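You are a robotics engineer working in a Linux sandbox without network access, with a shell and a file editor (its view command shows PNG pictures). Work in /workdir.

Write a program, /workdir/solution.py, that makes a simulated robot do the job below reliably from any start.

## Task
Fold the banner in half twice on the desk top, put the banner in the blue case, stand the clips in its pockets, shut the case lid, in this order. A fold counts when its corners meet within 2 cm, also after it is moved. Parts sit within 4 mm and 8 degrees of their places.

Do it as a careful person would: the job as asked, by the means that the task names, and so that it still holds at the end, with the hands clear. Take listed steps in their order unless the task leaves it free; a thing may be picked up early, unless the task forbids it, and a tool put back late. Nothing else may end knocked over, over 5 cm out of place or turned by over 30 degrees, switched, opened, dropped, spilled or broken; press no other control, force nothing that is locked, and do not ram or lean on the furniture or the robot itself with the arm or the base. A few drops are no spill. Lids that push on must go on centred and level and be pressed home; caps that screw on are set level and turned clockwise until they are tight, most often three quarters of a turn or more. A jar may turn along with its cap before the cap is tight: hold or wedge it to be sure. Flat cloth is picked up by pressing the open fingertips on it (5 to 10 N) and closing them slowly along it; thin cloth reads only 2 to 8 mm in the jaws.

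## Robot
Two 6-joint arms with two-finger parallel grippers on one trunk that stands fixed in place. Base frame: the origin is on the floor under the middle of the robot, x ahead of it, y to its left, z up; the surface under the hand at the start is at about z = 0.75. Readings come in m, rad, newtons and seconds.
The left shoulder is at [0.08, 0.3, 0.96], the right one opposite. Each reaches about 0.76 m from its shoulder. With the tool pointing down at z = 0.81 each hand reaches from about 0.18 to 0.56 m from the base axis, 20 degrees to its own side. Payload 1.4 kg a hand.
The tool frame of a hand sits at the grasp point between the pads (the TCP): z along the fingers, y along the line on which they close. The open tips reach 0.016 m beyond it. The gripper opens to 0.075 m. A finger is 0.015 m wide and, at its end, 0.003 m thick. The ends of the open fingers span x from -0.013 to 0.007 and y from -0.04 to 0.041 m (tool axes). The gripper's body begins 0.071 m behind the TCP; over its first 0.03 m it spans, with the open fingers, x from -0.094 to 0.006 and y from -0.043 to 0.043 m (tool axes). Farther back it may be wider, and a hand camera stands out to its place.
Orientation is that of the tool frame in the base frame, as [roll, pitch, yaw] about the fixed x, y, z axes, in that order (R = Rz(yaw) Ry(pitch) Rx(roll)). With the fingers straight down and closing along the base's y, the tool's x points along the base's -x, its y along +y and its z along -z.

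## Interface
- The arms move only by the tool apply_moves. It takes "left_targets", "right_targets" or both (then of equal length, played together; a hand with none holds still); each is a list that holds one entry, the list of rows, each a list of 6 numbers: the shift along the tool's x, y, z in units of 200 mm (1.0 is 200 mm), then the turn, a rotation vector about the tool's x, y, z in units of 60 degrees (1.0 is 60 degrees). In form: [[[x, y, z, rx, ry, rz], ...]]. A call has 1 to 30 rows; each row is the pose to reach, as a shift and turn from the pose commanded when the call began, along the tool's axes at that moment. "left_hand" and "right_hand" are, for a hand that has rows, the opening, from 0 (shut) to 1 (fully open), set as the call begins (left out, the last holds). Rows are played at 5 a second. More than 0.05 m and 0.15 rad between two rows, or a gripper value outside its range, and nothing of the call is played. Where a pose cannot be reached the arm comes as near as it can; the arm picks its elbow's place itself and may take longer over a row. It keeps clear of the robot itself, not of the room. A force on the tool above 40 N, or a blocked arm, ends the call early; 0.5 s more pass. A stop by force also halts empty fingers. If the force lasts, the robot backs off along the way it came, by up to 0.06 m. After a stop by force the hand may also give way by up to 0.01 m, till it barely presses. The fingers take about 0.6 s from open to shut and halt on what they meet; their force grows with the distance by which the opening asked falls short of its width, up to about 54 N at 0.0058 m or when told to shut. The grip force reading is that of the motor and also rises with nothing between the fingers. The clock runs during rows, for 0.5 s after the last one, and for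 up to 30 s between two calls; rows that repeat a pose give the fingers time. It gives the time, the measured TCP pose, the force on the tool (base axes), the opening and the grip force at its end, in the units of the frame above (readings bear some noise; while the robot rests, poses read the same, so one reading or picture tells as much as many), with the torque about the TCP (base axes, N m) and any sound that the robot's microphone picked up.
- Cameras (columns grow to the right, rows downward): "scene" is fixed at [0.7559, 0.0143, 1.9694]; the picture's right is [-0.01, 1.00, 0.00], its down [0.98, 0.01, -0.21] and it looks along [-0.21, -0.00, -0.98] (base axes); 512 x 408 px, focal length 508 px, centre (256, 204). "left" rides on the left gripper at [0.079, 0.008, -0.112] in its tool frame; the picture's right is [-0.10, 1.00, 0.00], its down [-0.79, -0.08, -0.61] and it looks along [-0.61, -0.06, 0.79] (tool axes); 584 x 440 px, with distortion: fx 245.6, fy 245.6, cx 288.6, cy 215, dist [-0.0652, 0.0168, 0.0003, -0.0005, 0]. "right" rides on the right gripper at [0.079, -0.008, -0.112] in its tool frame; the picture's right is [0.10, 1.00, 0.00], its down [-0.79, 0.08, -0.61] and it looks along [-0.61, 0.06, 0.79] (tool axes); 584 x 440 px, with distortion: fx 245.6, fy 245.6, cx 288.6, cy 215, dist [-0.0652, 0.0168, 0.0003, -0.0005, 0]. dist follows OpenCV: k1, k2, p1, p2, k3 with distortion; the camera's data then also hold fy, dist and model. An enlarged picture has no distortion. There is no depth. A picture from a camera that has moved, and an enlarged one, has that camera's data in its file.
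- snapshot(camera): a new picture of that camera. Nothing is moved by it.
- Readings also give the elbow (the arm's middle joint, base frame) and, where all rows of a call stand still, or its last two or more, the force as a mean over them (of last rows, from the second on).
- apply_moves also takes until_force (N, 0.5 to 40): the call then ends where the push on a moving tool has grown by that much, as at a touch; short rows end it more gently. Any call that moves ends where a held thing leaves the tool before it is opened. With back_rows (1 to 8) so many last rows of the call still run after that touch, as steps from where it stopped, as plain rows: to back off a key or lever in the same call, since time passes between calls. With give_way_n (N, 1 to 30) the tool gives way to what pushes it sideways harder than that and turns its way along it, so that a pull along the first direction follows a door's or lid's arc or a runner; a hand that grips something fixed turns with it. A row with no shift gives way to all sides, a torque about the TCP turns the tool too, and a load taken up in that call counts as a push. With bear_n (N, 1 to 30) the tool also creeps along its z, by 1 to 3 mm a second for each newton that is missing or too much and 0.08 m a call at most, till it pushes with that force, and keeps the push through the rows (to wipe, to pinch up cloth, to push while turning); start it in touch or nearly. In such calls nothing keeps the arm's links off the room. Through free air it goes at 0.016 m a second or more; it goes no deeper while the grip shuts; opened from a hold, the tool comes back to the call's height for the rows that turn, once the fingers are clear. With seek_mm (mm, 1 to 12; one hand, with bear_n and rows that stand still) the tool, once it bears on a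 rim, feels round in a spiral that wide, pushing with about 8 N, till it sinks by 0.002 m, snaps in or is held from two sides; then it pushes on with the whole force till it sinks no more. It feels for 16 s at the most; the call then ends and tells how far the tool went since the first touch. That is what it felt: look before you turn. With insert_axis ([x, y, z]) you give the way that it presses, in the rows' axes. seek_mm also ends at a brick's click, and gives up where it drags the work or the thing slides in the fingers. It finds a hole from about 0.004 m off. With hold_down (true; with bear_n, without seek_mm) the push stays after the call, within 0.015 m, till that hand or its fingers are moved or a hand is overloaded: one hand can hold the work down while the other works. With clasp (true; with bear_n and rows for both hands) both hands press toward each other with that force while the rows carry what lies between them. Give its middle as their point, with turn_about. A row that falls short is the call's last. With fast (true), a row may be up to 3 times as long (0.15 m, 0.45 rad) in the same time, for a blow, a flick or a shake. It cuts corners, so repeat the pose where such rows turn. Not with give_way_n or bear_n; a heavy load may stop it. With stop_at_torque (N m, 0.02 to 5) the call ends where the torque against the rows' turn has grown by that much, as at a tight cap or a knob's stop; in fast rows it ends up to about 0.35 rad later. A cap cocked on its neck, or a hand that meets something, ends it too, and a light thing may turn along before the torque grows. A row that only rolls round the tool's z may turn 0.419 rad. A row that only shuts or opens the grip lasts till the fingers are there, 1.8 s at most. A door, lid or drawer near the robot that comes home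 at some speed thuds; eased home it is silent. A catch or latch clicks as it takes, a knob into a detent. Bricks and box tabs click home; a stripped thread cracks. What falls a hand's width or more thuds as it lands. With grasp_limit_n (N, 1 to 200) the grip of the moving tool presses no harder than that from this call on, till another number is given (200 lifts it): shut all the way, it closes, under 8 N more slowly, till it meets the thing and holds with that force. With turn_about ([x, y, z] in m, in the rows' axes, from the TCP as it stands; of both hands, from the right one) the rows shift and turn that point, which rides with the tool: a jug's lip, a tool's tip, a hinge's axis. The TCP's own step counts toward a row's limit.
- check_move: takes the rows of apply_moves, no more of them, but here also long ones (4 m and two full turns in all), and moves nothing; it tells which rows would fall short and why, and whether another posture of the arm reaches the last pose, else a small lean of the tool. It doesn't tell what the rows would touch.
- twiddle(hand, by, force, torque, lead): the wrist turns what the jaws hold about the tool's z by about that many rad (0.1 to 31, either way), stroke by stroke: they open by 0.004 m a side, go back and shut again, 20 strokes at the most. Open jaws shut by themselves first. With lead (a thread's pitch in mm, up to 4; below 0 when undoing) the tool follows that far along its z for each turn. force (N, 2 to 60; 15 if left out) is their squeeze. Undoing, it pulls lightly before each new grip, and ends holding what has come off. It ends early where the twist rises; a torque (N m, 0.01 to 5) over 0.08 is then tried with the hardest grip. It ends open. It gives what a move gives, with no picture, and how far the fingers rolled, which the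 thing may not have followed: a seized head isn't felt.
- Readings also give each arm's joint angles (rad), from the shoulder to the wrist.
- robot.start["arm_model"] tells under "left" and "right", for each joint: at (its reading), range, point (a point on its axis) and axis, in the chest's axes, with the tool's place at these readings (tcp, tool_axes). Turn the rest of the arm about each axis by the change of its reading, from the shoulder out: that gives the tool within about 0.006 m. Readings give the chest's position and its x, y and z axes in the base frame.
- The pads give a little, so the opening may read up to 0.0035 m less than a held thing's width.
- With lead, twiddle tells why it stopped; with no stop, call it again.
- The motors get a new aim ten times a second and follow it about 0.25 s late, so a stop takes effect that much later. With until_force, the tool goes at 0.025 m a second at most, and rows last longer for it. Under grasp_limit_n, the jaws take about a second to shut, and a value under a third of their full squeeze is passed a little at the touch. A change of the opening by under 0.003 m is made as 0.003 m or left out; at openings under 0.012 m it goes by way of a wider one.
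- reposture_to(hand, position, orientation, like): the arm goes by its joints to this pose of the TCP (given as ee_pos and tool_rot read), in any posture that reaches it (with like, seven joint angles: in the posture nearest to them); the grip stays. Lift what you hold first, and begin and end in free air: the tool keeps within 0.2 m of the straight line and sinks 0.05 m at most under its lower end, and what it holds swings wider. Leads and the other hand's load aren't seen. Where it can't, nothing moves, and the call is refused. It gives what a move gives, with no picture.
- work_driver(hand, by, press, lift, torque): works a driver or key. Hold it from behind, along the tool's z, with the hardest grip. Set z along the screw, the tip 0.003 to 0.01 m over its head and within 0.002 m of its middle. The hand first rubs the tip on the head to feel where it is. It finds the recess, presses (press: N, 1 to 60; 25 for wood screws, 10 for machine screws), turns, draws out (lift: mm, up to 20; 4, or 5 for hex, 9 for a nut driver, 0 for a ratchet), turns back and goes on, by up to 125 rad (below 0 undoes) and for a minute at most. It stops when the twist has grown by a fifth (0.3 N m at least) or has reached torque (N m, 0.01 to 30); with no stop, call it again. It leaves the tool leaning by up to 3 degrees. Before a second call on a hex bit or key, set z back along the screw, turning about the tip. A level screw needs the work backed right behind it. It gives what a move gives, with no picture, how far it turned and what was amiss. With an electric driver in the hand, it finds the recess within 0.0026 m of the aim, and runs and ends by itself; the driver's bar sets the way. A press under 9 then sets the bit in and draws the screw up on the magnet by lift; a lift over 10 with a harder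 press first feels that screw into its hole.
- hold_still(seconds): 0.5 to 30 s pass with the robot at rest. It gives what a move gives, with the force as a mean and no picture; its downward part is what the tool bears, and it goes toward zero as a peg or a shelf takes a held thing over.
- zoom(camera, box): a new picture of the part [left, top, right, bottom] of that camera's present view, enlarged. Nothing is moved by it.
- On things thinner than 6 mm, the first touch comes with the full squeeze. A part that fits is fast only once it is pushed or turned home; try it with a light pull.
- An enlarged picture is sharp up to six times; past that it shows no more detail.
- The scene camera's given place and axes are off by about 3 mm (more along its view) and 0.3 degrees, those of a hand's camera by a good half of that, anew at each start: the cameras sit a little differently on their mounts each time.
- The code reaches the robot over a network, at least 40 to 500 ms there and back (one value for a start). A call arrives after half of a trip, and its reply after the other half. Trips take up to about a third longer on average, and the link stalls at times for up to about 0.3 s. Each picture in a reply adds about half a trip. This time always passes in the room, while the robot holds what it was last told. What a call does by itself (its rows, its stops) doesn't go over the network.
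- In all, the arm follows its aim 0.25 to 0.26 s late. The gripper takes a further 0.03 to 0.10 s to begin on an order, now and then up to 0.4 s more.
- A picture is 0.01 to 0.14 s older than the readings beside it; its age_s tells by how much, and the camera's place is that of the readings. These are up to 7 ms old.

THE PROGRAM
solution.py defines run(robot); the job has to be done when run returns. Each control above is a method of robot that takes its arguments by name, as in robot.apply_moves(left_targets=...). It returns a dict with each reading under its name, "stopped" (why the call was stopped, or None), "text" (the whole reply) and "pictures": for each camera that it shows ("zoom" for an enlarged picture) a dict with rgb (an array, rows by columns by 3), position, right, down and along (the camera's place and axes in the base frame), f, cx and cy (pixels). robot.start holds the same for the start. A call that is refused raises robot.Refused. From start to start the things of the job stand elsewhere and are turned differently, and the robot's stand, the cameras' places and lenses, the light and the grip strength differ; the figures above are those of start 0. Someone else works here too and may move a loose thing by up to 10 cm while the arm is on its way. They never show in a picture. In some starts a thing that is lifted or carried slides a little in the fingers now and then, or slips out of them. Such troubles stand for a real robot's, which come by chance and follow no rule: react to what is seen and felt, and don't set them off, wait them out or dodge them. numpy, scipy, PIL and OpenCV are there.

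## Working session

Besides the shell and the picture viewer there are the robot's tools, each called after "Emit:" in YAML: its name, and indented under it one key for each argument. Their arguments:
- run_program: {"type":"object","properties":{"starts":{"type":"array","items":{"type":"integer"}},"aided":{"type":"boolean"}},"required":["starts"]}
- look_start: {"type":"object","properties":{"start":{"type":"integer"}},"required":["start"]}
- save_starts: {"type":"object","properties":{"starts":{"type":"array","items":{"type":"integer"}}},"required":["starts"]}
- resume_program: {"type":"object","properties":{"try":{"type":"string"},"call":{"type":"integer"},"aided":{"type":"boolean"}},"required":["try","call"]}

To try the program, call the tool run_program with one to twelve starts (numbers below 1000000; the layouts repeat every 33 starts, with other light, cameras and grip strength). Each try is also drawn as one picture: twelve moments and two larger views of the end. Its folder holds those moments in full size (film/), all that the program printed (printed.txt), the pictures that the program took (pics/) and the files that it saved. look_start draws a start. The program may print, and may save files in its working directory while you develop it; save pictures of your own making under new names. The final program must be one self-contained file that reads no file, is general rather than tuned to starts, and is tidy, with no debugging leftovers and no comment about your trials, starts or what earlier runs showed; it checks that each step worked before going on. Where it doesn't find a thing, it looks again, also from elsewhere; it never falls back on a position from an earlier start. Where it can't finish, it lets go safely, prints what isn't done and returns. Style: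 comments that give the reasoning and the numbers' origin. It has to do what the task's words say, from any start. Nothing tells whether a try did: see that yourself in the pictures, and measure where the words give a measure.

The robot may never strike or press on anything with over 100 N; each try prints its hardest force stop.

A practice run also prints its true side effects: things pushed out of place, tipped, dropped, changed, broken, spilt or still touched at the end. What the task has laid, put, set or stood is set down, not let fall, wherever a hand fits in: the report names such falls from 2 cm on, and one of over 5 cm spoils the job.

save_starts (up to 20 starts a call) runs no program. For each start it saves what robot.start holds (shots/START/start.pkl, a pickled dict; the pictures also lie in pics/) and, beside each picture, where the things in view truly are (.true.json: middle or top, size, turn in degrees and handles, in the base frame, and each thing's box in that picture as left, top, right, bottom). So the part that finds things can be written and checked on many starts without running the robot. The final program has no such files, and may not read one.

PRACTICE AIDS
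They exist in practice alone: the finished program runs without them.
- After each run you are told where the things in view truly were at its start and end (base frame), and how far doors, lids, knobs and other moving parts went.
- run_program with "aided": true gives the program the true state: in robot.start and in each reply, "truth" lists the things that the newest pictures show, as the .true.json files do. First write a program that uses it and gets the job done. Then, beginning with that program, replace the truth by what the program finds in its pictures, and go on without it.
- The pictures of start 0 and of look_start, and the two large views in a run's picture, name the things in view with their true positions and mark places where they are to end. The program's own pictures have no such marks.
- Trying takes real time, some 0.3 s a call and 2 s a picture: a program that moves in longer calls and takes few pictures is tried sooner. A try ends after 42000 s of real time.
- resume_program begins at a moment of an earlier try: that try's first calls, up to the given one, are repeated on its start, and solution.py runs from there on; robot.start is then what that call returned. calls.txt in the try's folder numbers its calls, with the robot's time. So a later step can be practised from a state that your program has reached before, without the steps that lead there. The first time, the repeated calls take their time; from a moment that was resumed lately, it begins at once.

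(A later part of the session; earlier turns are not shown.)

```bash
cd /workdir; ls; wc -l src/*.py dev/dbg.py dev/e26.py; cat dev/b.sh; cat dev/e26.py
```

```text
__pycache__
dev
old
pics
rig
runs
shots
solution.py
src
src_v1
src_v10
src_v11
src_v12
src_v13
src_v14
src_v15
src_v2
src_v3
src_v4
src_v5
src_v6
src_v7
src_v8
src_v9
start0
v
   412 src/10_motion.py
   109 src/20_pictures.py
   132 src/25_fitting.py
    72 src/27_models.py
   186 src/30_bannerview.py
    89 src/35_clipview.py
   170 src/40_eyes.py
   122 src/45_calibration.py
    98 src/48_crew.py
   333 src/50_cloth.py
   315 src/55_spread.py
   285 src/60_fold.py
    96 src/65_stow.py
   273 src/70_clips.py
   106 src/80_lid.py
    31 src/90_run.py
   320 dev/dbg.py
     3 dev/e26.py
  3152 total
#!/bin/bash
cd /workdir; cat src/*.py dev/dbg.py dev/$1.py > solution.py; python3 -m py_compile solution.py && echo built
def main(robot):
    CAP[0]=800
    _job(robot)
```

```bash
cd /workdir; cat src/10_motion.py src/48_crew.py
```

```text
import re
from contextlib import suppress
from copy import copy
from functools import lru_cache
from itertools import chain, islice, product

import numpy as np
import cv2
from scipy import ndimage
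from scipy.optimize import least_squares
from scipy.spatial.transform import Rotation

# ---------------------------------------------------------------------------------------------
# Geometry of the arms
# ---------------------------------------------------------------------------------------------

HANDS = ("left", "right")
SIDE = {"left": 1.0, "right": -1.0}
OTHER = {"left": "right", "right": "left"}
DESK_Z = 0.75
TIP = 0.016  # the fingertips reach this far beyond the TCP
FULL_GAP = 0.075
ROW_TIME, LONGEST_ROW = 0.2, 0.125
UP = np.array([0.0, 0.0, 1.0])
POINTING_DOWN = np.diag([-1.0, 1.0, -1.0])

# Link sizes and joint ranges, read off robot.start["arm_model"].
ARM_ROOT = {hand: np.array([0.06, 0.3 * SIDE[hand]]) for hand in HANDS}
SHOULDER_OUT, SHOULDER_Z = 0.02, 0.96
UPPER_ARM, FOREARM, WRIST_LINK, ELBOW_ZERO = 0.264, 0.2523, 0.074, 0.240
WRIST_TO_TCP = np.array([0.0437, 0.0, 0.1664])
JOINT_LOW = np.array([-2.58, -1.536, 0.30, -1.536, -1.536, -2.059])
JOINT_HIGH = np.array([2.58, 2.059, 3.054, 1.536, 1.536, 2.059])
# Where there is a choice the elbow is kept bent: stretched, its friction can read as a force of 40 N on the tool.
ELBOW_BENT = 0.58
MOST_TWIST = 1.92  # of the hand's yaw from the arm's own direction: the last joint's range, less a margin
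# The joints' zero errors turn the hand everywhere, but were measured to shift it by under 2 mm at this place.
HOME = {hand: (np.array([0.397, 0.3 * SIDE[hand], 0.883]), POINTING_DOWN) for hand in HANDS}
# Friction stops each joint short of its command; this is four fifths of that angle, so as not to overshoot.
JOINT_DRAG = np.radians([0.25, 1.0, 0.8, 0.6, 0.35, 0.6])
# Spheres (x, y, z, radius in the tool's axes) round wrist, gripper, fingers and camera, sized from pictures.
HAND_SPHERES = np.array([[-0.044, 0, -0.166, 0.045], [-0.044, 0, -0.115, 0.052], [-0.04, 0.035, -0.07, 0.035],
                         [-0.04, -0.035, -0.07, 0.035], [-0.02, 0.035, -0.03, 0.022], [-0.02, -0.035, -0.03, 0.022],
                         [-0.003, 0.025, 0.004, 0.012], [-0.003, -0.025, 0.004, 0.012], [0.035, 0, -0.125, 0.022],
                         [0.079, 0, -0.112, 0.025]])
# The robot refuses poses that it reckons too near to itself; these margins cover how its reckoning differs from the spheres.
ARM_ROOM, TRUNK_ROOM = 0.02, 0.015
# Reasons for a stop that a sticking joint can also set off.
FALSE_ALARMS = ("arm was blocked", "fell short")
LOST = "left the tool"  # cloth that only shifts between the fingers is reported so too; whether it is lost shows in the end


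class Trouble(Exception):
    """A step failed in a way that the program cannot mend."""


def unit(v):
    return np.asarray(v, float) / (np.linalg.norm(v) + 1e-12)


def norm(v):
    return float(np.linalg.norm(v))


def wrap(angle, period=2 * np.pi):
    return (angle + period / 2) % period - period / 2


def bearing(v):
    return float(np.arctan2(v[1], v[0]))


def heading(angle):
    return np.array([np.cos(angle), np.sin(angle)])


def across(v):
    """The plane vector v turned a quarter turn to the left."""
    return np.array([-v[1], v[0]])


def at(xy, height):
    """The point this high above the desk."""
    return np.array([xy[0], xy[1], DESK_Z + height])


def turn(rotvec):
    return cv2.Rodrigues(np.asarray(rotvec, float))[0]


def yawed(yaw):
    return turn(UP * yaw)


def turn_between(a, b):
    """Rotation vector, in base axes, that takes orientation a to b."""
    return Rotation.from_matrix(b @ a.T).as_rotvec()


def tool(yaw, tilt=0.0, toward=None):
    """Fingers down, closing across the direction yaw, then swung out by tilt toward a bearing."""
    toward = yaw if toward is None else toward
    axis = np.array([np.sin(toward), -np.cos(toward), 0.0])
    return turn(axis * tilt) @ turn(UP * yaw) @ POINTING_DOWN


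def outward(hand, point):
    """The bearing of a point as seen from the arm's first joint."""
    return bearing(np.asarray(point)[:2] - ARM_ROOT[hand])


def joints_for(hand, position, axes):
    """Inverse kinematics: the six joint angles, and by how far (m) the pose is beyond the stretched arm."""
    wrist = position - axes @ WRIST_TO_TCP
    swing = outward(hand, wrist)
    local = turn(-UP * swing) @ axes
    sideways = np.arcsin(np.clip(local[1, 2], -1, 1))
    pitch = np.arctan2(local[0, 2], local[2, 2]) % (2 * np.pi)
    roll = bearing(((turn([0, pitch, 0]) @ turn([-sideways, 0, 0])).T @ local)[:, 0])
    out = norm(wrist[:2] - ARM_ROOT[hand]) - SHOULDER_OUT - WRIST_LINK * np.sin(pitch)
    up = wrist[2] - SHOULDER_Z - WRIST_LINK * np.cos(pitch)
    span = np.hypot(out, up)
    bend = np.arccos(np.clip((span**2 - UPPER_ARM**2 - FOREARM**2) / (2 * UPPER_ARM * FOREARM), -1, 1))
    shoulder = np.arctan2(out, up) - np.arctan2(FOREARM * np.sin(bend), UPPER_ARM + FOREARM * np.cos(bend))
    elbow = bend + ELBOW_ZERO
    joints = np.array([swing, shoulder, elbow, wrap(pitch - shoulder - elbow), sideways, roll])
    return joints, max(0.0, span - UPPER_ARM - FOREARM)


def pose_for(hand, joints):
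    """Forward kinematics."""
    swing, shoulder, elbow, wrist, sideways, roll = joints
    slopes = np.array([shoulder, shoulder + elbow - ELBOW_ZERO, shoulder + elbow + wrist])
    links = np.array([UPPER_ARM, FOREARM, WRIST_LINK])
    centre = np.append(ARM_ROOT[hand] + heading(swing) * (SHOULDER_OUT + links @ np.sin(slopes)),
                       SHOULDER_Z + links @ np.cos(slopes))
    axes = turn(UP * swing) @ turn([0, slopes[2], 0]) @ turn([-sideways, 0, 0]) @ turn(UP * roll)
    return centre + axes @ WRIST_TO_TCP, axes


def jacobian(hand, joints):
    """Shift and turn of the tool (rows) for each joint (columns)."""
    position, axes = pose_for(hand, joints)
    nudged = [pose_for(hand, joints + 1e-5 * step) for step in np.eye(6)]
    return np.array([np.append(p - position, turn_between(axes, r)) for p, r in nudged]).T / 1e-5


def joint_room(hand, position, axes, elbow=ELBOW_BENT):
    """How far (rad) the joint nearest to a limit stays from it at this pose; below 0 if out of reach."""
    joints, beyond = joints_for(hand, position, axes)
    return float(min(*(joints - JOINT_LOW), *(JOINT_HIGH - joints), joints[2] - elbow)) - 10 * beyond


def blend(a, b, share):
    return a[0] + (b[0] - a[0]) * share, turn(turn_between(a[1], b[1]) * share) @ a[1]


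def stride(a, b):
    """The distance between two poses; as in a row's limits, 3 rad count as a metre."""
    return max(norm(b[0] - a[0]), norm(turn_between(a[1], b[1])) / 3)


def within_reach(hand, pose, elbow=0.0):
    """The pose, with the fingers swung outward as far as it takes to keep the joints off their limits."""
    point, axes = pose
    pivot = np.append(-across(heading(outward(hand, point))), 0)
    best, most = pose, -np.inf
    for tilt in np.arange(0, 1.2, 0.03):
        leaning = turn(pivot * tilt) @ axes
        room = joint_room(hand, point, leaning, elbow)
        if room > 0.05:
            return point, leaning
        if room > most + 0.01:
            best, most = (point, leaning), room
    return best


def swung(hand, a, b, share):
    """A pose between a and b on an arc round the arm's root, on which no joint turns the long way round."""
    polar = [np.array([outward(hand, p), norm(p[:2] - ARM_ROOT[hand]), p[2]]) for p, _ in (a, b)]
    swing, radius, z = polar[0] + share * (polar[1] - polar[0])
    joints = [joints_for(hand, *pose)[0] for pose in (a, b)]
    axes = pose_for(hand, joints[0] + share * (joints[1] - joints[0]))[1]
    return np.append(ARM_ROOT[hand] + radius * heading(swing), z), axes


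def arm_spheres(hand, pose):
    """Middles and radii of spheres that hold the arm from the middle of the upper arm on."""
    point, axes = pose
    swing, shoulder, elbow, wrist = joints_for(hand, point, axes)[0][:4]

    def along(slope):
        return np.append(np.sin(slope) * heading(swing), np.cos(slope))

    joint = np.append(ARM_ROOT[hand] + SHOULDER_OUT * heading(swing), SHOULDER_Z) + UPPER_ARM * along(shoulder)
    forearm = joint + np.outer(np.linspace(0, FOREARM, 5), along(shoulder + elbow - ELBOW_ZERO))
    motor = point - axes @ WRIST_TO_TCP + 0.055 * along(shoulder + elbow + wrist - np.pi / 2)
    middles = np.vstack([forearm, motor, point + HAND_SPHERES[:, :3] @ axes.T, joint - 0.1 * along(shoulder)])
    return middles, np.concatenate([[0.071] + [0.05] * 4, [0.042], HAND_SPHERES[:, 3], [0.045]])


def between_spheres(some, others):
    return float((np.linalg.norm(some[0][:, None] - others[0], axis=-1) - some[1][:, None] - others[1]).min())


def between_arms(poses):
    """How far the two arms stay from each other."""
    return between_spheres(*(arm_spheres(hand, poses[hand]) for hand in HANDS))


def off_trunk(hand, pose):
    """How far the hand stays from the beam that carries the arms, whose size is that which check_move keeps off."""
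    middles, radii = arm_spheres(hand, pose)
    return float((np.linalg.norm(np.maximum(np.abs(middles) - [0.166, 0.44, 0.871], 0), axis=1) - radii).min())


def off_desk(hand, pose):
    """How far the gripper's body and the camera stay above the desk."""
    middles, radii = arm_spheres(hand, pose)
    return float((middles[:, 2] - radii)[radii >= 0.025].min() - DESK_Z)


def yaw_of(axes):
    """The yaw that tool() was given, for a tool that leans by less than a quarter turn."""
    lean = np.cross(axes[:, 2], -UP)
    return bearing(turn(unit(lean) * np.arccos(np.clip(-axes[2, 2], -1, 1))) @ -axes[:, 0])


def upright(hand, point, yaw=None, room=0.15):
    """The pose at a point with the fingers as near to vertical as the reach allows."""
    point, out = np.array(point, float), outward(hand, point)
    yaw = out if yaw is None else out + np.clip(wrap(yaw - out), -1.8, 1.8)
    poses = [(point, tool(yaw, tilt, out)) for tilt in np.arange(0, 1.6, 0.04)]
    rooms = [min(joint_room(hand, *pose), room) for pose in poses]
    return poses[int(np.argmax(rooms))]


def fingertips(pose):
    return pose[0] + TIP * pose[1][:, 2]


def fingertips_at(hand, point, axes):
    """The pose with the fingertips at a point, its axes turned and swung outward no more than the joints require."""
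    out = outward(hand, point)
    twist = wrap(yaw_of(axes) - out)
    axes = yawed(np.clip(twist, -MOST_TWIST, MOST_TWIST) - twist) @ axes
    best, most = None, -np.inf
    for tilt in np.arange(0, 1.6, 0.04):
        leaning = turn(np.append(-across(heading(out)), 0) * tilt) @ axes
        pose = point - TIP * leaning[:, 2], leaning
        room = joint_room(hand, *pose)
        if room > 0.11:
            return pose
        if room > most + 0.01:
            best, most = pose, room
    return best


def both_at(places, axes):
    """Poses for both hands' fingertips at these places, leaning apart as far as the arms need room."""
    pivot = np.append(across(unit((places["left"] - places["right"])[:2])), 0)
    best, most = None, -np.inf
    for lean in np.arange(0, 0.71, 0.1):
        poses = {hand: fingertips_at(hand, places[hand], turn(pivot * lean * SIDE[hand]) @ axes[hand]) for hand in HANDS}
        room = between_arms(poses)
        if room > ARM_ROOM:
            return poses
        if room > most:
            best, most = poses, room
    return best


class Arms:
    """Moves the hands to true poses in the base frame, making up for the joints' zero errors and friction."""

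    def __init__(self, robot):
        self.robot = robot
        self.state = robot.start
        self.zero_error = {hand: np.zeros(6) for hand in HANDS}
        self.shift = {hand: np.zeros(3) for hand in HANDS}
        self.sent, self.aim, self.lead = {}, {}, {}
        self.clicks, self.adrift = 0, set()
        for hand in HANDS:
            self.take_reading_as_aim(hand)

    def reading(self, hand):
        axes = Rotation.from_euler("xyz", self.state[hand + "_tool_rot"]).as_matrix()
        return np.array(self.state[hand + "_ee_pos"]), axes

    def joints(self, hand):
        return joints_for(hand, *self.reading(hand))[0] + self.zero_error[hand]

    def joints_at(self, hand, pose):
        return joints_for(hand, pose[0] - self.shift[hand], pose[1])[0]

    def pose(self, hand, joints=None):
        point, axes = pose_for(hand, self.joints(hand) if joints is None else joints)
        return point + self.shift[hand], axes

    def gap(self, hand):
        return self.state[hand + "_finger_gap"]

    def set_zero_error(self, hand, zero_error):
        aim = self.joints_at(hand, self.aim[hand]) + zero_error - self.zero_error[hand]
        self.zero_error[hand] = zero_error
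        self.shift[hand] = HOME[hand][0] - pose_for(hand, joints_for(hand, *HOME[hand])[0] + zero_error)[0]
        self.aim[hand] = self.pose(hand, aim)

    def take_reading_as_aim(self, hand):
        self.sent[hand], self.aim[hand], self.lead[hand] = self.reading(hand), self.pose(hand), np.zeros(6)

    def regain(self, hand):
        """Rows count from the commanded pose, which is only roughly known after a stop: this sets it anew, in free air."""
        if hand in self.adrift:
            point, axes = self.sent[hand]
            with suppress(self.robot.Refused):
                self.state = self.robot.reposture_to(hand=hand, position=point.tolist(), like=list(self.state[hand + "_joint angles"]),
                                                     orientation=Rotation.from_matrix(axes).as_euler("xyz").tolist())
                self.adrift.remove(hand)

    def _commands(self, hand, poses):
        """The poses to ask for: each joint's command leads by its drag in the direction in which it moves."""
        commands, before = [], self.joints_at(hand, self.aim[hand])
        for pose in poses:
            joints, lead = self.joints_at(hand, pose), self.lead[hand]
            self.lead[hand] = np.clip(lead + 3 * (joints - before), np.minimum(lead, -JOINT_DRAG), np.maximum(lead, JOINT_DRAG))
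            commands.append(pose_for(hand, np.clip(joints + self.lead[hand] - self.zero_error[hand], JOINT_LOW, JOINT_HIGH)))
            before = joints
        return commands

    def _play(self, rows, gaps=None, **options):
        """One call of apply_moves. Returns why it ended early, if it did."""
        commands = {hand: self._commands(hand, poses) for hand, poses in rows.items()}
        for hand, poses in commands.items():
            origin, axes = self.sent[hand]
            options[hand + "_targets"] = [[
                (axes.T @ (p - origin) / 0.2).tolist() + (axes.T @ turn_between(axes, r) / (np.pi / 3)).tolist()
                for p, r in poses]]
            if max(map(stride, [self.sent[hand]] + poses, poses)) > 0.049:
                options["fast"] = True
        for hand, gap in (gaps or {}).items():
            options[hand + "_hand"] = float(np.clip(gap / FULL_GAP, 0, 1))
        try:
            self.state = self.robot.apply_moves(**options)
        except self.robot.Refused as refusal:
            log('REFUSED', refusal)
            return f"refused: {refusal}"
        self.clicks += "click" in self.state["text"]
        stopped = self.state["stopped"]
        short = re.search(r"out of reach.*?row (\d+)", self.state["text"])
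        if short and not stopped:
            stopped = f"fell short in row {short[1]}"
        for hand in HANDS if stopped else ():
            # A stop also makes an idle hand's present place its command.
            self.take_reading_as_aim(hand)
            self.adrift.add(hand)
        for hand in () if stopped else rows:
            self.sent[hand], self.aim[hand] = commands[hand][-1], rows[hand][-1]
        return stopped

    def follow(self, paths, speed=0.2, gaps=None, wait=0, **options):
        """Move the hands in step through their waypoints; speed is in m/s, or a list with one for each leg."""
        legs = len(next(iter(paths.values())))
        rows = {hand: [] for hand in paths}
        for leg, pace in enumerate(np.broadcast_to(speed, legs)):
            ends = {hand: (path[leg - 1] if leg else self.aim[hand], path[leg]) for hand, path in paths.items()}
            count = max(1, int(np.ceil(max(stride(*pair) for pair in ends.values()) / (ROW_TIME * pace))))
            shares = np.arange(1, count + 1) / count
            if leg == legs - 1 and pace > 0.15:
                shares = np.insert(shares, -1, 1 - 0.25 / count)  # a gentle stop, as the wrist trails
            for hand, pair in ends.items():
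                rows[hand] += [within_reach(hand, blend(*pair, share)) for share in shares]
        return self.play(rows, gaps, wait, **options)

    def play(self, rows, gaps=None, wait=0, despite=FALSE_ALARMS, **options):
        """Any number of rows; a hand that has fewer waits for the other. A stop for a reason in despite is passed over once."""
        count = max(map(len, rows.values())) + wait
        steps = {hand: [self.aim[hand]] for hand in rows}
        for index in range(count):
            ends = {hand: (steps[hand][-1], poses[min(index, len(poses) - 1)]) for hand, poses in rows.items()}
            parts = 1 + int(max(stride(*pair) for pair in ends.values()) / LONGEST_ROW)
            for hand, pair in ends.items():
                steps[hand] += [blend(*pair, part / parts) for part in range(1, parts + 1)]
        for first in range(1, len(next(iter(steps.values()))), 30):
            stopped = self._play({hand: poses[first:first + 30] for hand, poses in steps.items()}, gaps, **options)
            row = re.search(r"in row (\d+)", stopped or "")
            if row and any(reason in stopped for reason in despite):
                rest = {hand: poses[min(first + int(row[1]), len(poses)) - 1:] for hand, poses in steps.items()}
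                return self.play(rest, gaps, despite=(), **options)
            if stopped:
                return stopped
        return None

    def go(self, hand, *waypoints, gap=None, **options):
        return self.follow({hand: list(waypoints)}, gaps=None if gap is None else {hand: gap}, **options)

    def grip(self, gaps, **options):
        return self.play({hand: [self.aim[hand]] for hand in gaps}, gaps, **options)

    def settle(self, hands, tolerance=0.001, tries=4):
        """Nudge the joints' commands till the hands, which must be free of contact, rest at their aims."""
        for _ in range(tries):
            off = [hand for hand in hands if stride(self.pose(hand), self.aim[hand]) > tolerance]
            if not off:
                return
            for hand in off:
                miss = self.joints_at(hand, self.aim[hand]) - self.joints(hand)
                way = np.sign(miss)
                # A joint sticks till its command is a whole drag ahead; what it already has of that counts.
                lead = way * np.maximum(way * (self.lead[hand] + miss), 0.8 * JOINT_DRAG)
                self.lead[hand] = np.where(np.abs(miss) > 0.001, lead, self.lead[hand])
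            self.play({hand: [self.aim[hand]] for hand in off})
# ---------------------------------------------------------------------------------------------
# Getting about
# ---------------------------------------------------------------------------------------------

TRAVEL_HEIGHT = 0.14  # of the TCP, clear of the case's walls, the clips and the crumpled banner


def raised(pose, by):
    return pose[0] + UP * by, pose[1]


class Crew:
    """Arms and eyes together: what every step of the job builds on."""

    def __init__(self, arms, eyes):
        self.arms, self.eyes = arms, eyes

    @property
    def case(self):
        return self.eyes.case

    @property
    def edge(self):
        """The desk's near edge, which the case stands a little way behind."""
        return self.eyes.first_case.place[0] - 0.175

    def route(self, hand, goal, height, pace):
        """Rows to a goal: up, round and down, drawn back toward the robot as far as the open lid requires."""
        start = self.arms.aim[hand]

        def aloft(pose, back):
            point = np.append(pose[0][:2], max(pose[0][2], DESK_Z + height))
            if back == 0:
                return within_reach(hand, (point, pose[1]), ELBOW_BENT)
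            out = point[:2] - ARM_ROOT[hand]
            point[:2] -= unit(out) * np.clip(norm(out) - 0.28, 0, back)
            return upright(hand, point, yaw_of(pose[1]))

        def leg(a, b, speed, between=blend):
            count = int(np.ceil(stride(a, b) / (ROW_TIME * min(speed, pace)) - 0.01))
            return [within_reach(hand, between(a, b, step / count)) for step in range(1, count + 1)]

        best, most = None, -np.inf
        enough = min(0.035, *(self.case.clearance(hand, pose, walls=False) - 0.003 for pose in (start, goal)))
        for back in (0, 0.06, 0.12, 0.2, 0.3):
            corners = [start, aloft(start, 0), aloft(start, back), aloft(goal, back), aloft(goal, 0), goal]
            # The arm trails its rows and so cuts corners, which matters most on the way up and down.
            rows = leg(*corners[0:2], 0.22) + leg(*corners[1:3], 0.3)
            rows += leg(*corners[2:4], 0.42, lambda a, b, share: swung(hand, a, b, share))
            rows += leg(*corners[3:5], 0.3) + leg(*corners[4:6], 0.18) + [within_reach(hand, goal)]
            room = min(self.case.clearance(hand, pose, walls=False) for pose in rows)
            if room > most:
                best, most = rows, room
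            if room >= enough:
                break
        if most < 0.015: log('TIGHT ROUTE', hand, round(most, 3), round(enough, 3))
        return best

    def travel(self, goals, gaps=None, height=TRAVEL_HEIGHT, wait=0, pace=0.5):
        rows = {hand: self.route(hand, goal, height, pace) for hand, goal in goals.items()}
        return self.arms.play(self.in_turn(rows) if len(rows) == 2 else rows, gaps, wait)

    def in_turn(self, rows):
        """Both hands' rows, with one hand setting off later if the arms would otherwise meet on the way."""
        def room(rows):
            count = max(map(len, rows.values()))
            return min(between_arms({hand: poses[min(k, len(poses) - 1)] for hand, poses in rows.items()}) for k in range(count))

        orders = [{**rows, hand: [self.arms.aim[hand]] * delay + rows[hand]} for delay in (0, 3, 6, 12, 24) for hand in HANDS]
        return max(orders, key=lambda order: round(min(room(order), ARM_ROOM + 0.01), 2))

    def park(self, hands=HANDS):
        """Draw the hands back; should that be stopped, they go one by one."""
        for group in [hands] + [[hand] for hand in 2 * tuple(hands)]:
            away = {hand: PARKED[hand] for hand in group if stride(self.arms.aim[hand], PARKED[hand]) > 0.01}
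            if away:
                self.travel(away)
        for hand in hands:
            if stride(self.arms.aim[hand], PARKED[hand]) > 0.01:
                raise Trouble(f"the {hand} arm is blocked")
            self.arms.regain(hand)

    def other_views(self):
        """Pictures of the desk from the hands, for what the scene camera doesn't show. They start and end parked."""
        for hand, ys in (("left", (0.55, 0.25)), ("right", (-0.4, -0.1))):
            for y in ys:
                self.arms.go(hand, looking_pose(hand, at([0.25, y], 0.28), at([0.48, y], 0)), speed=0.3, wait=1)
                camera = self.eyes.from_hand(hand)
                self.arms.go(hand, PARKED[hand], speed=0.3)
                yield camera

    def locate_case(self):
        """Find the case: where it was, else anywhere, else with the hands' cameras."""
        eyes = self.eyes
        if self.case and eyes.check_case(self.case):
            return
        if not (eyes.find_case(eyes.scene()) or any(map(eyes.find_case, self.other_views()))):
            raise Trouble("the open case is not to be seen")
```

```bash
cd /workdir; cat src/50_cloth.py
```

```text
# ---------------------------------------------------------------------------------------------
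# Handling cloth
# ---------------------------------------------------------------------------------------------

PINCH_DEPTH = 0.02  # the arm gives about 0.4 N for each millimetre, so this presses with some 8 N
LAYER = 0.002  # the height of the cloth as it lies
# The jaws read up to 1 mm on nothing, about 2 mm on a pleat of one layer, 3 mm on one of two, and 12 mm if its top is flat.
PINCHED, TWO_LAYERS, WEDGED = 0.0011, 0.0025, 0.007
GATHERED = 0.036  # the banner bends no finer than every 21 mm, so a pleat takes up 42 mm; this leaves its foot a little open
NIP_HEIGHT = 0.0065  # of the fingertips over the flat cloth while they take a pleat that stands: well clear of the one, low on the other
SWING = 0.115  # of a shake: about the longest row that the arm takes
HANG_BACK = 0.065  # the banner hangs this far before the place to which its lower edge is drawn
# Kinds of pinch: the angle from a tip's inward direction at which the fingers best close, how far off that they may be,
# and what a radian off costs. Closing along an edge raises a pleat, which runs in from that edge as a fold does.
ROUGH = (0.0, 1.4, 1.0)
SPIKE = (np.pi / 2, 1.6, 1.5)
PLEAT = (np.pi / 2, 0.25, 5.0)
MIDDLE = (np.pi / 2, 0.1, 0.0)
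PLEAT_INSET = 0.016  # the fingers' middle keeps this far inside an edge along which they close
# Openings: a small pinch takes no other layer of a heap along, a larger one more surely raises a loop from flat cloth.
ON_HEAP, ON_TIP, ON_FLAT = 0.04, 0.048, 0.06


class Pinch:
    """A way for a hand to pinch the cloth at a tip of its outline.

    One fingertip stands on the cloth, the other on the desk just outside it. The hand follows inward as they close,
    so the first stays where it is and the second pushes all layers up between them.
    Closing across a tip, the hand stays where it is.
    """

    def __init__(self, hand, tip, yaw, tilt, opening):
        self.hand, self.tip, self.yaw, self.tilt, self.opening = hand, tip, yaw, tilt, opening
        closing = across(heading(yaw))
        self.closing = closing if closing @ tip.inward >= 0 else -closing
        straight = self.closing @ tip.inward
        self.scoop = min(1.0, np.sqrt(2) * straight) if straight > 0.25 else 0.0
        aside = min(PLEAT_INSET / np.sin(tip.angle / 2), 0.024) * (tip.inward - straight * self.closing)
        # The outer finger starts 7 mm outside the edge that it pushes.
        self.inset = self.scoop * (opening / 2 - 0.007) * self.closing + aside
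        self.sweep = self.scoop * opening / 2 * self.closing
        self.cost = 0.0
        self.shift, self.depth = np.zeros(2), 0.0  # how far aside and down the hand aims while it presses
        self.floor = 0.0  # the height that its fingertips read meanwhile
        self.stroke = GATHERED  # by how much the pressing fingers shut to raise a pleat

    @property
    def anchor(self):
        """The place on the cloth that the fingertips hold."""
        return self.tip.place + self.inset + self.sweep

    def keep_behind(self, edge):
        """Move in so that no finger goes over the desk's edge, where it would catch. Returns by how much."""
        short = max(0.0, edge + 0.015 + abs(self.closing[0]) * self.opening / 2 - self.tip.place[0] - self.inset[0])
        self.inset = self.inset + [short, 0]
        return short

    def pose(self, rise, shift=(0, 0), shut=0.0):
        """The pose with the fingertips this far above the desk, once the fingers have shut by that share."""
        # The inner fingertip stands higher by a layer, so that the outer one stays on the desk.
        lean = self.scoop * LAYER / max(self.opening * (1 - shut), 0.02)
        axes = turn(np.append(-across(self.closing), 0) * lean) @ tool(self.yaw, self.tilt)
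        return at(self.tip.place + self.inset + shift + shut * self.sweep, rise) - TIP * axes[:, 2], axes


class Grasp:
    """Both hands holding the banner: their axes in a lane along x, how far left of its middle each is, the cloth's drop."""

    def __init__(self, axes, lefts, drop):
        self.axes, self.lefts, self.drop = axes, lefts, drop

    @classmethod
    def of(cls, pinches, drop):
        """The grasp that keeps these pinches as they are to the cloth."""
        end = Lane.behind([p.tip for p in pinches])
        return cls({p.hand: tool(p.yaw - end.slant, p.tilt) for p in pinches},
                   {p.hand: (p.anchor - end.origin) @ end.left - 0.001 * SIDE[p.hand] for p in pinches}, drop)

    @property
    def span(self):
        return self.lefts["left"] - self.lefts["right"]

    def spanning(self, span):
        return Grasp(self.axes, {hand: left + SIDE[hand] * (span - self.span) / 2 for hand, left in self.lefts.items()}, self.drop)

    def turned(self, slant, lean):
        return {hand: yawed(slant) @ turn([0, lean, 0]) @ axes for hand, axes in self.axes.items()}

    def poses(self, lane, ahead, height, lean=0.0):
        """The hands' poses at a station: this far along a lane and above the desk, the wrists leaning ahead by so much."""
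        return both_at({hand: at(lane.point(ahead, left), height) for hand, left in self.lefts.items()}, self.turned(lane.slant, lean))


class ClothPlanner(Crew):
    """Chooses pinches and lanes that the arms can manage. Costs count roughly in radians of awkwardness."""

    def pinch_choices(self, hand, tip, opening, kind=None):
        """The pinches that the arm can make at a tip, best first. A narrow tip is simply taken between the fingers."""
        best, leeway, price = kind or (ROUGH if tip.angle > np.radians(50) else SPIKE)
        out, choices = outward(hand, tip.place), []
        askews = [askew for askew in np.arange(-7, 9) * np.pi / 16 if abs(abs(askew) - best) < leeway]
        for askew, side in product(askews, (-1, 1)):
            yaw, off = out + wrap(bearing(tip.inward) + askew + side * np.pi / 2 - out), abs(askew) - best
            for tilt in (0, 0.15, 0.3, 0.45, 0.6, 0.75, -0.2, -0.4) if abs(yaw - out) < JOINT_HIGH[5] else ():
                pinch = Pinch(hand, tip, yaw, tilt, opening)
                pinch.cost = price * abs(off) + 0.2 * abs(yaw - out) + 2 * abs(tilt) + 40 * pinch.keep_behind(self.edge)
                if self.can_make(pinch):
                    choices.append(pinch)
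        return sorted(choices, key=lambda pinch: pinch.cost)

    def can_make(self, pinch):
        hand, down = pinch.hand, pinch.pose(0)
        return (all(joint_room(hand, *pose) > 0.08 for pose in (pinch.pose(-0.015, shut=1), pinch.pose(0.04), down))
                and off_trunk(hand, pinch.pose(-PINCH_DEPTH)) > TRUNK_ROOM - 0.005 and self.case.clearance(hand, down) > 0.01
                and off_desk(hand, down) > 0.008
                and min(self.case.clearance(hand, pose, walls=False) for pose in (down, pinch.pose(0.1))) > 0.03)

    def pairs(self, tips, *how):
        """The two hands' pinches at these tips that leave room between the arms, best first, one for each pair of yaws."""
        choices, yaws = [self.pinch_choices(hand, tip, *how) for hand, tip in zip(HANDS, tips)], set()
        for pair in sorted(product(*choices), key=pinching_cost)[:1500]:
            if (pair[0].yaw, pair[1].yaw) not in yaws and all(
                    between_arms({p.hand: p.pose(rise, shut=shut) for p in pair}) > ARM_ROOM for rise, shut in ((0, 1), (0.05, 0))):
                yaws.add((pair[0].yaw, pair[1].yaw))
                yield pair

    def best_pair(self, ends, *how):
        """The best pinches at any of these pairs of tips, or None."""
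        return min((pair for tips in ends for pair in islice(self.pairs(tips, *how), 1)), key=pinching_cost, default=None)

    def lanes(self, widths, depth, slants, backs=(0.06,)):
        """Lanes between the case and the row of clips for a cloth with this near and far width and this depth.

        It stays behind the desk's edge by one of backs, and as far from the robot's beam, which the hands' cameras would meet.
        """
        beside, lanes = self.case.place[1] + CASE_HALF, []
        for slant, back in product(slants, backs):
            spots = np.array([Lane([0, 0], slant).point(ahead, side * width / 2) for ahead, width in zip((0, depth), widths) for side in (1, -1)])
            for apart in np.arange(0.025, max(0.59 - np.ptp(spots[:, 1]), 0.05), 0.03):
                origin = [max(self.edge, 0.23) + back, beside + apart] - spots.min(0)
                lanes.append(Lane(origin, slant, 12 * max(0.0, 0.08 - apart) + 0.2 * abs(slant)))
        return sorted(lanes, key=lambda lane: lane.cost)

    def strain(self, grasp, lane, ahead, height, lean=0.0):
        """What a station costs: much where room is lacking, and a little where the hands have to leave the grasp's axes."""
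        poses = grasp.poses(lane, ahead, height, lean)
        lacks, bent = [ARM_ROOM - between_arms(poses)], 0.0
        for hand, axes in grasp.turned(lane.slant, lean).items():
            pose = poses[hand]
            lacks += [TRUNK_ROOM - off_trunk(hand, pose), 0.012 - off_desk(hand, pose), 0.1 * (0.05 - joint_room(hand, *pose)),
                      0.03 - self.case.clearance(hand, pose, walls=False), 0.015 - self.case.clearance(hand, pose)]
            bent += norm(turn_between(pose[1], axes))
        return 200 * np.maximum(lacks, 0).sum() + bent * (1.5 if height < 0.03 else 0.2)

    def best_lane(self, grasp, lanes, stations, onward, least=np.inf):
        """The cheapest lane, or None if none costs under least, and its cost.

        For a lane, stations gives those on the way to it, and onward the cost of the next step there.
        """
        best = None
        for lane in lanes:
            cost = lane.cost
            for station in stations(lane):
                cost += self.strain(grasp, *station) if cost < least else 0
            cost += onward(lane) if cost < least else 0
            if cost < least:
                best, least = lane, cost
        return best, least


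def pinching_cost(pinches):
    return sum(pinch.cost for pinch in pinches) if pinches else 10.0


class ClothHands(ClothPlanner):
    """The moves that spreading, folding and stowing have in common."""

    def holds(self, hand, least=0.0004):
        """Whether the jaws are shut on cloth; a pinch may have crept down to its last layer."""
        return least < self.arms.gap(hand) < 0.025

    def look(self):
        self.park()
        views = map(self.eyes.banner, chain([None], self.other_views()))
        view = next((view for view in views if view.found), None)
        if view is None:
            raise Trouble("the banner is not to be seen on the desk")
        dbg_view(view, self)
        return view

    def hover(self, pinches):
        """Bring the opened fingers over the places of these pinches. Returns whether they got there."""
        return not self.travel({p.hand: p.pose(0.04) for p in pinches}, {p.hand: p.opening for p in pinches}, 0.12, wait=1)

    def pinch(self, pinch):
        """Make this pinch; if it comes up empty or wedged, it is made once more, larger. Returns whether it holds."""
        arms, hand = self.arms, pinch.hand
        if not self.hover([pinch]):
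            return False
        stopped = self.press_and_close(pinch)
        if not (stopped or PINCHED < arms.gap(hand) < WEDGED):
            vars(pinch).update(vars(Pinch(hand, pinch.tip, pinch.yaw, pinch.tilt, min(pinch.opening + 0.015, FULL_GAP))))
            pinch.inset = pinch.inset + 0.012 * pinch.tip.inward
            pinch.keep_behind(self.edge)
            arms.grip({hand: pinch.opening})
            arms.go(hand, pinch.pose(0.04), speed=0.1, wait=1)
            self.press_and_close(pinch)
        return self.holds(hand, PINCHED)

    def press(self, pinches):
        """Press the fingertips down from just above. Returns why it was stopped, if it was."""
        arms = self.arms
        stopped = arms.follow({p.hand: [p.pose(0.014)] for p in pinches}, 0.1, wait=1)
        for p in pinches:
            # Going on the same way, the joints keep the same lag, so what is off here can be taken out on the way down.
            lag = p.pose(0.014)[0] - arms.pose(p.hand)[0]
            p.shift, p.depth = lag[:2], PINCH_DEPTH - min(lag[2], 0)
        # Any faster, the touch itself can read as 40 N.
        return stopped or arms.follow({p.hand: [p.pose(-p.depth, p.shift)] for p in pinches}, 0.04)

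    def gather(self, pinches, shares):
        """Press the fingertips down and shut them in steps, by these shares. Returns why it was stopped, if it was."""
        stopped = self.press(pinches)
        dbg_pinch(self, pinches, 'press')
        for share in () if stopped else shares:
            stopped = self.arms.play({p.hand: [p.pose(-p.depth, p.shift, share)] for p in pinches},
                                     {p.hand: p.opening * (1 - share) for p in pinches}, grasp_limit_n=30)
            stopped = None if stopped and LOST in stopped else stopped
            if stopped:
                break
        dbg_pinch(self, pinches, 'shut')
        return stopped

    def press_and_close(self, pinch):
        """From just above: press, shut the fingers and lift a little. Returns why it was stopped, if it was."""
        stopped = self.gather([pinch], (1 / 3, 2 / 3, 1))
        self.arms.go(pinch.hand, pinch.pose(0.025, shut=1), gap=0, speed=0.12, wait=1, despite=FALSE_ALARMS + (LOST,))
        dbg_pinch(self, [pinch], 'up')
        return stopped

    def pleat(self, pinches):
        """Raise a pleat in flat cloth at each of these pinches and take it. Returns whether all hands hold one.

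        Pressing fingers that shut all the way would push its sides over each other, and one would end up the longer.
        So they gather only as much as stands up well, rise off the flat cloth and take it by its sides.
        """
        if not self.hover(pinches) or self.gather(pinches, np.array([0.5, 1]) * pinches[0].stroke / pinches[0].opening):
            return False
        for p in pinches:
            # The pleat stands between the fingers, wherever these have drifted to.
            off = self.arms.pose(p.hand)[0] - p.pose(0)[0]
            p.inset, p.sweep, p.floor = p.inset + off[:2], np.zeros(2), off[2]
        return self.nip(pinches)

    def nip(self, pinches):
        """Shut the fingers on the pleats that stand between them; where one is missed, once more and lower."""
        arms, empty = self.arms, pinches
        for height in (NIP_HEIGHT, NIP_HEIGHT / 3):
            gaps = {p.hand: p.opening - p.stroke for p in empty}
            arms.follow({p.hand: [p.pose(p.floor + height)] for p in empty}, 0.06, gaps, despite=FALSE_ALARMS + (LOST,))
            arms.settle(gaps, 0.002, 3)
            dbg_nip(self, empty, 'risen')
            arms.grip(dict.fromkeys(gaps, 0.0), despite=(LOST,))
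            dbg_nip(self, empty, 'nipped')
            empty = [p for p in empty if not self.holds(p.hand, PINCHED)]
            if not empty:
                return all(arms.gap(p.hand) < WEDGED for p in pinches)
        return False

    def release(self, ways, opening=0.06):
        """Open the fingers, each hand going its way meanwhile so that the pinched loop can unroll there, and lift them."""
        arms, starts = self.arms, dict(self.arms.aim)
        for share in (0.5, 1):
            # Where the closing line slopes, the hand rises by what the lower finger would sink.
            shifts = {hand: share * opening / 2 * np.append(way, abs(starts[hand][1][2, 1])) for hand, way in ways.items()}
            arms.play({hand: [within_reach(hand, (starts[hand][0] + shift, starts[hand][1]), ELBOW_BENT)] for hand, shift in shifts.items()},
                      dict.fromkeys(ways, share * opening), despite=FALSE_ALARMS + (LOST,))
        arms.follow({hand: [within_reach(hand, raised(arms.aim[hand], 0.05), ELBOW_BENT)] for hand in ways}, 0.1)

    def let_go(self):
        """Set down what the hands hold, in the middle of the free desk if it hangs from them, and draw them back."""
        arms = self.arms
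        holding = [hand for hand in HANDS if self.holds(hand)]
        if any(fingertips(arms.pose(hand))[2] > DESK_Z + 0.045 for hand in holding):
            self.park([hand for hand in HANDS if hand not in holding])
            lane = Lane([max(self.edge + 0.1, 0.32), self.case.place[1] + 0.38], 0.0)
            height = max(arms.aim[hand][0][2] for hand in holding) - DESK_Z
            grasp = Grasp(dict.fromkeys(HANDS, POINTING_DOWN), {hand: 0.11 * SIDE[hand] for hand in HANDS}, height)
            path = [grasp.poses(lane, 0.12 * (1 - share), share * height + 0.015) for share in (0.8, 0.4, 0)]
            arms.follow({hand: [poses[hand] for poses in path] for hand in holding}, 0.2)
        shut = [hand for hand in HANDS if arms.gap(hand) < 0.025 and stride(arms.aim[hand], PARKED[hand]) > 0.01]
        if shut:
            arms.grip(dict.fromkeys(shut, 0.04))
        self.park()

    def carry(self, stations, speed=0.2, **options):
        """Both hands through a list of pairs of poses. Returns whether both still hold."""
        stopped = self.arms.follow({hand: [station[hand] for station in stations] for hand in HANDS}, speed, **options)
        return not stopped and all(map(self.holds, HANDS))

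    def span(self):
        return norm(fingertips(self.arms.pose("left")) - fingertips(self.arms.pose("right")))

    def hands_lane(self):
        """The lane that starts midway between the hands, square to the line through them."""
        left, right = (fingertips(self.arms.aim[hand])[:2] for hand in HANDS)
        return Lane((left + right) / 2, wrap(bearing(left - right) - np.pi / 2))

    def hang(self, grasp, lane, ahead, height, speed=0.25):
        """Lift what both hands hold off the desk to a station, turning the pair as they go. Returns whether they hold."""
        starts = [fingertips(self.arms.aim[hand]) for hand in HANDS]
        middle, slant = (starts[0] + starts[1]) / 2, self.hands_lane().slant
        goal = at(lane.point(ahead, np.mean(list(grasp.lefts.values()))), height)
        spans = [norm((starts[0] - starts[1])[:2]), grasp.span]
        before = {hand: yawed(-slant) @ self.arms.aim[hand][1] for hand in HANDS}
        stations = []
        for share in np.linspace(0, 1, 7)[1:]:
            # The pair turns before it is high, where the forearms would be in each other's way.
            turned = min(1.0, 1.5 * share)
            way = Lane((middle + (goal - middle) * share)[:2], slant + (lane.slant - slant) * turned)
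            axes = {hand: turn(turn_between(before[hand], grasp.axes[hand]) * turned) @ before[hand] for hand in HANDS}
            lefts = {hand: SIDE[hand] * np.interp(share, [0, 1], spans) / 2 for hand in HANDS}
            stations.append(Grasp(axes, lefts, 0).poses(way, 0, middle[2] - DESK_Z + (goal[2] - middle[2]) * share**0.8))
        return self.carry(stations, speed)

    def shake(self, swings):
        """Rows to and fro are near the second sway of the hanging cloth: it whips, and layers that cling fall open."""
        rows = {hand: [within_reach(hand, (self.arms.aim[hand][0] + swing * share, self.arms.aim[hand][1]))
                       for share in (1, 0) * 5] for hand, swing in swings.items()}
        return not self.arms.play(rows, wait=8) and all(map(self.holds, swings))

    def shake_out(self, lane):
        return self.shake({hand: np.append(SWING * lane.ahead - 0.005 * SIDE[hand] * lane.left, -0.02) for hand in HANDS})
```

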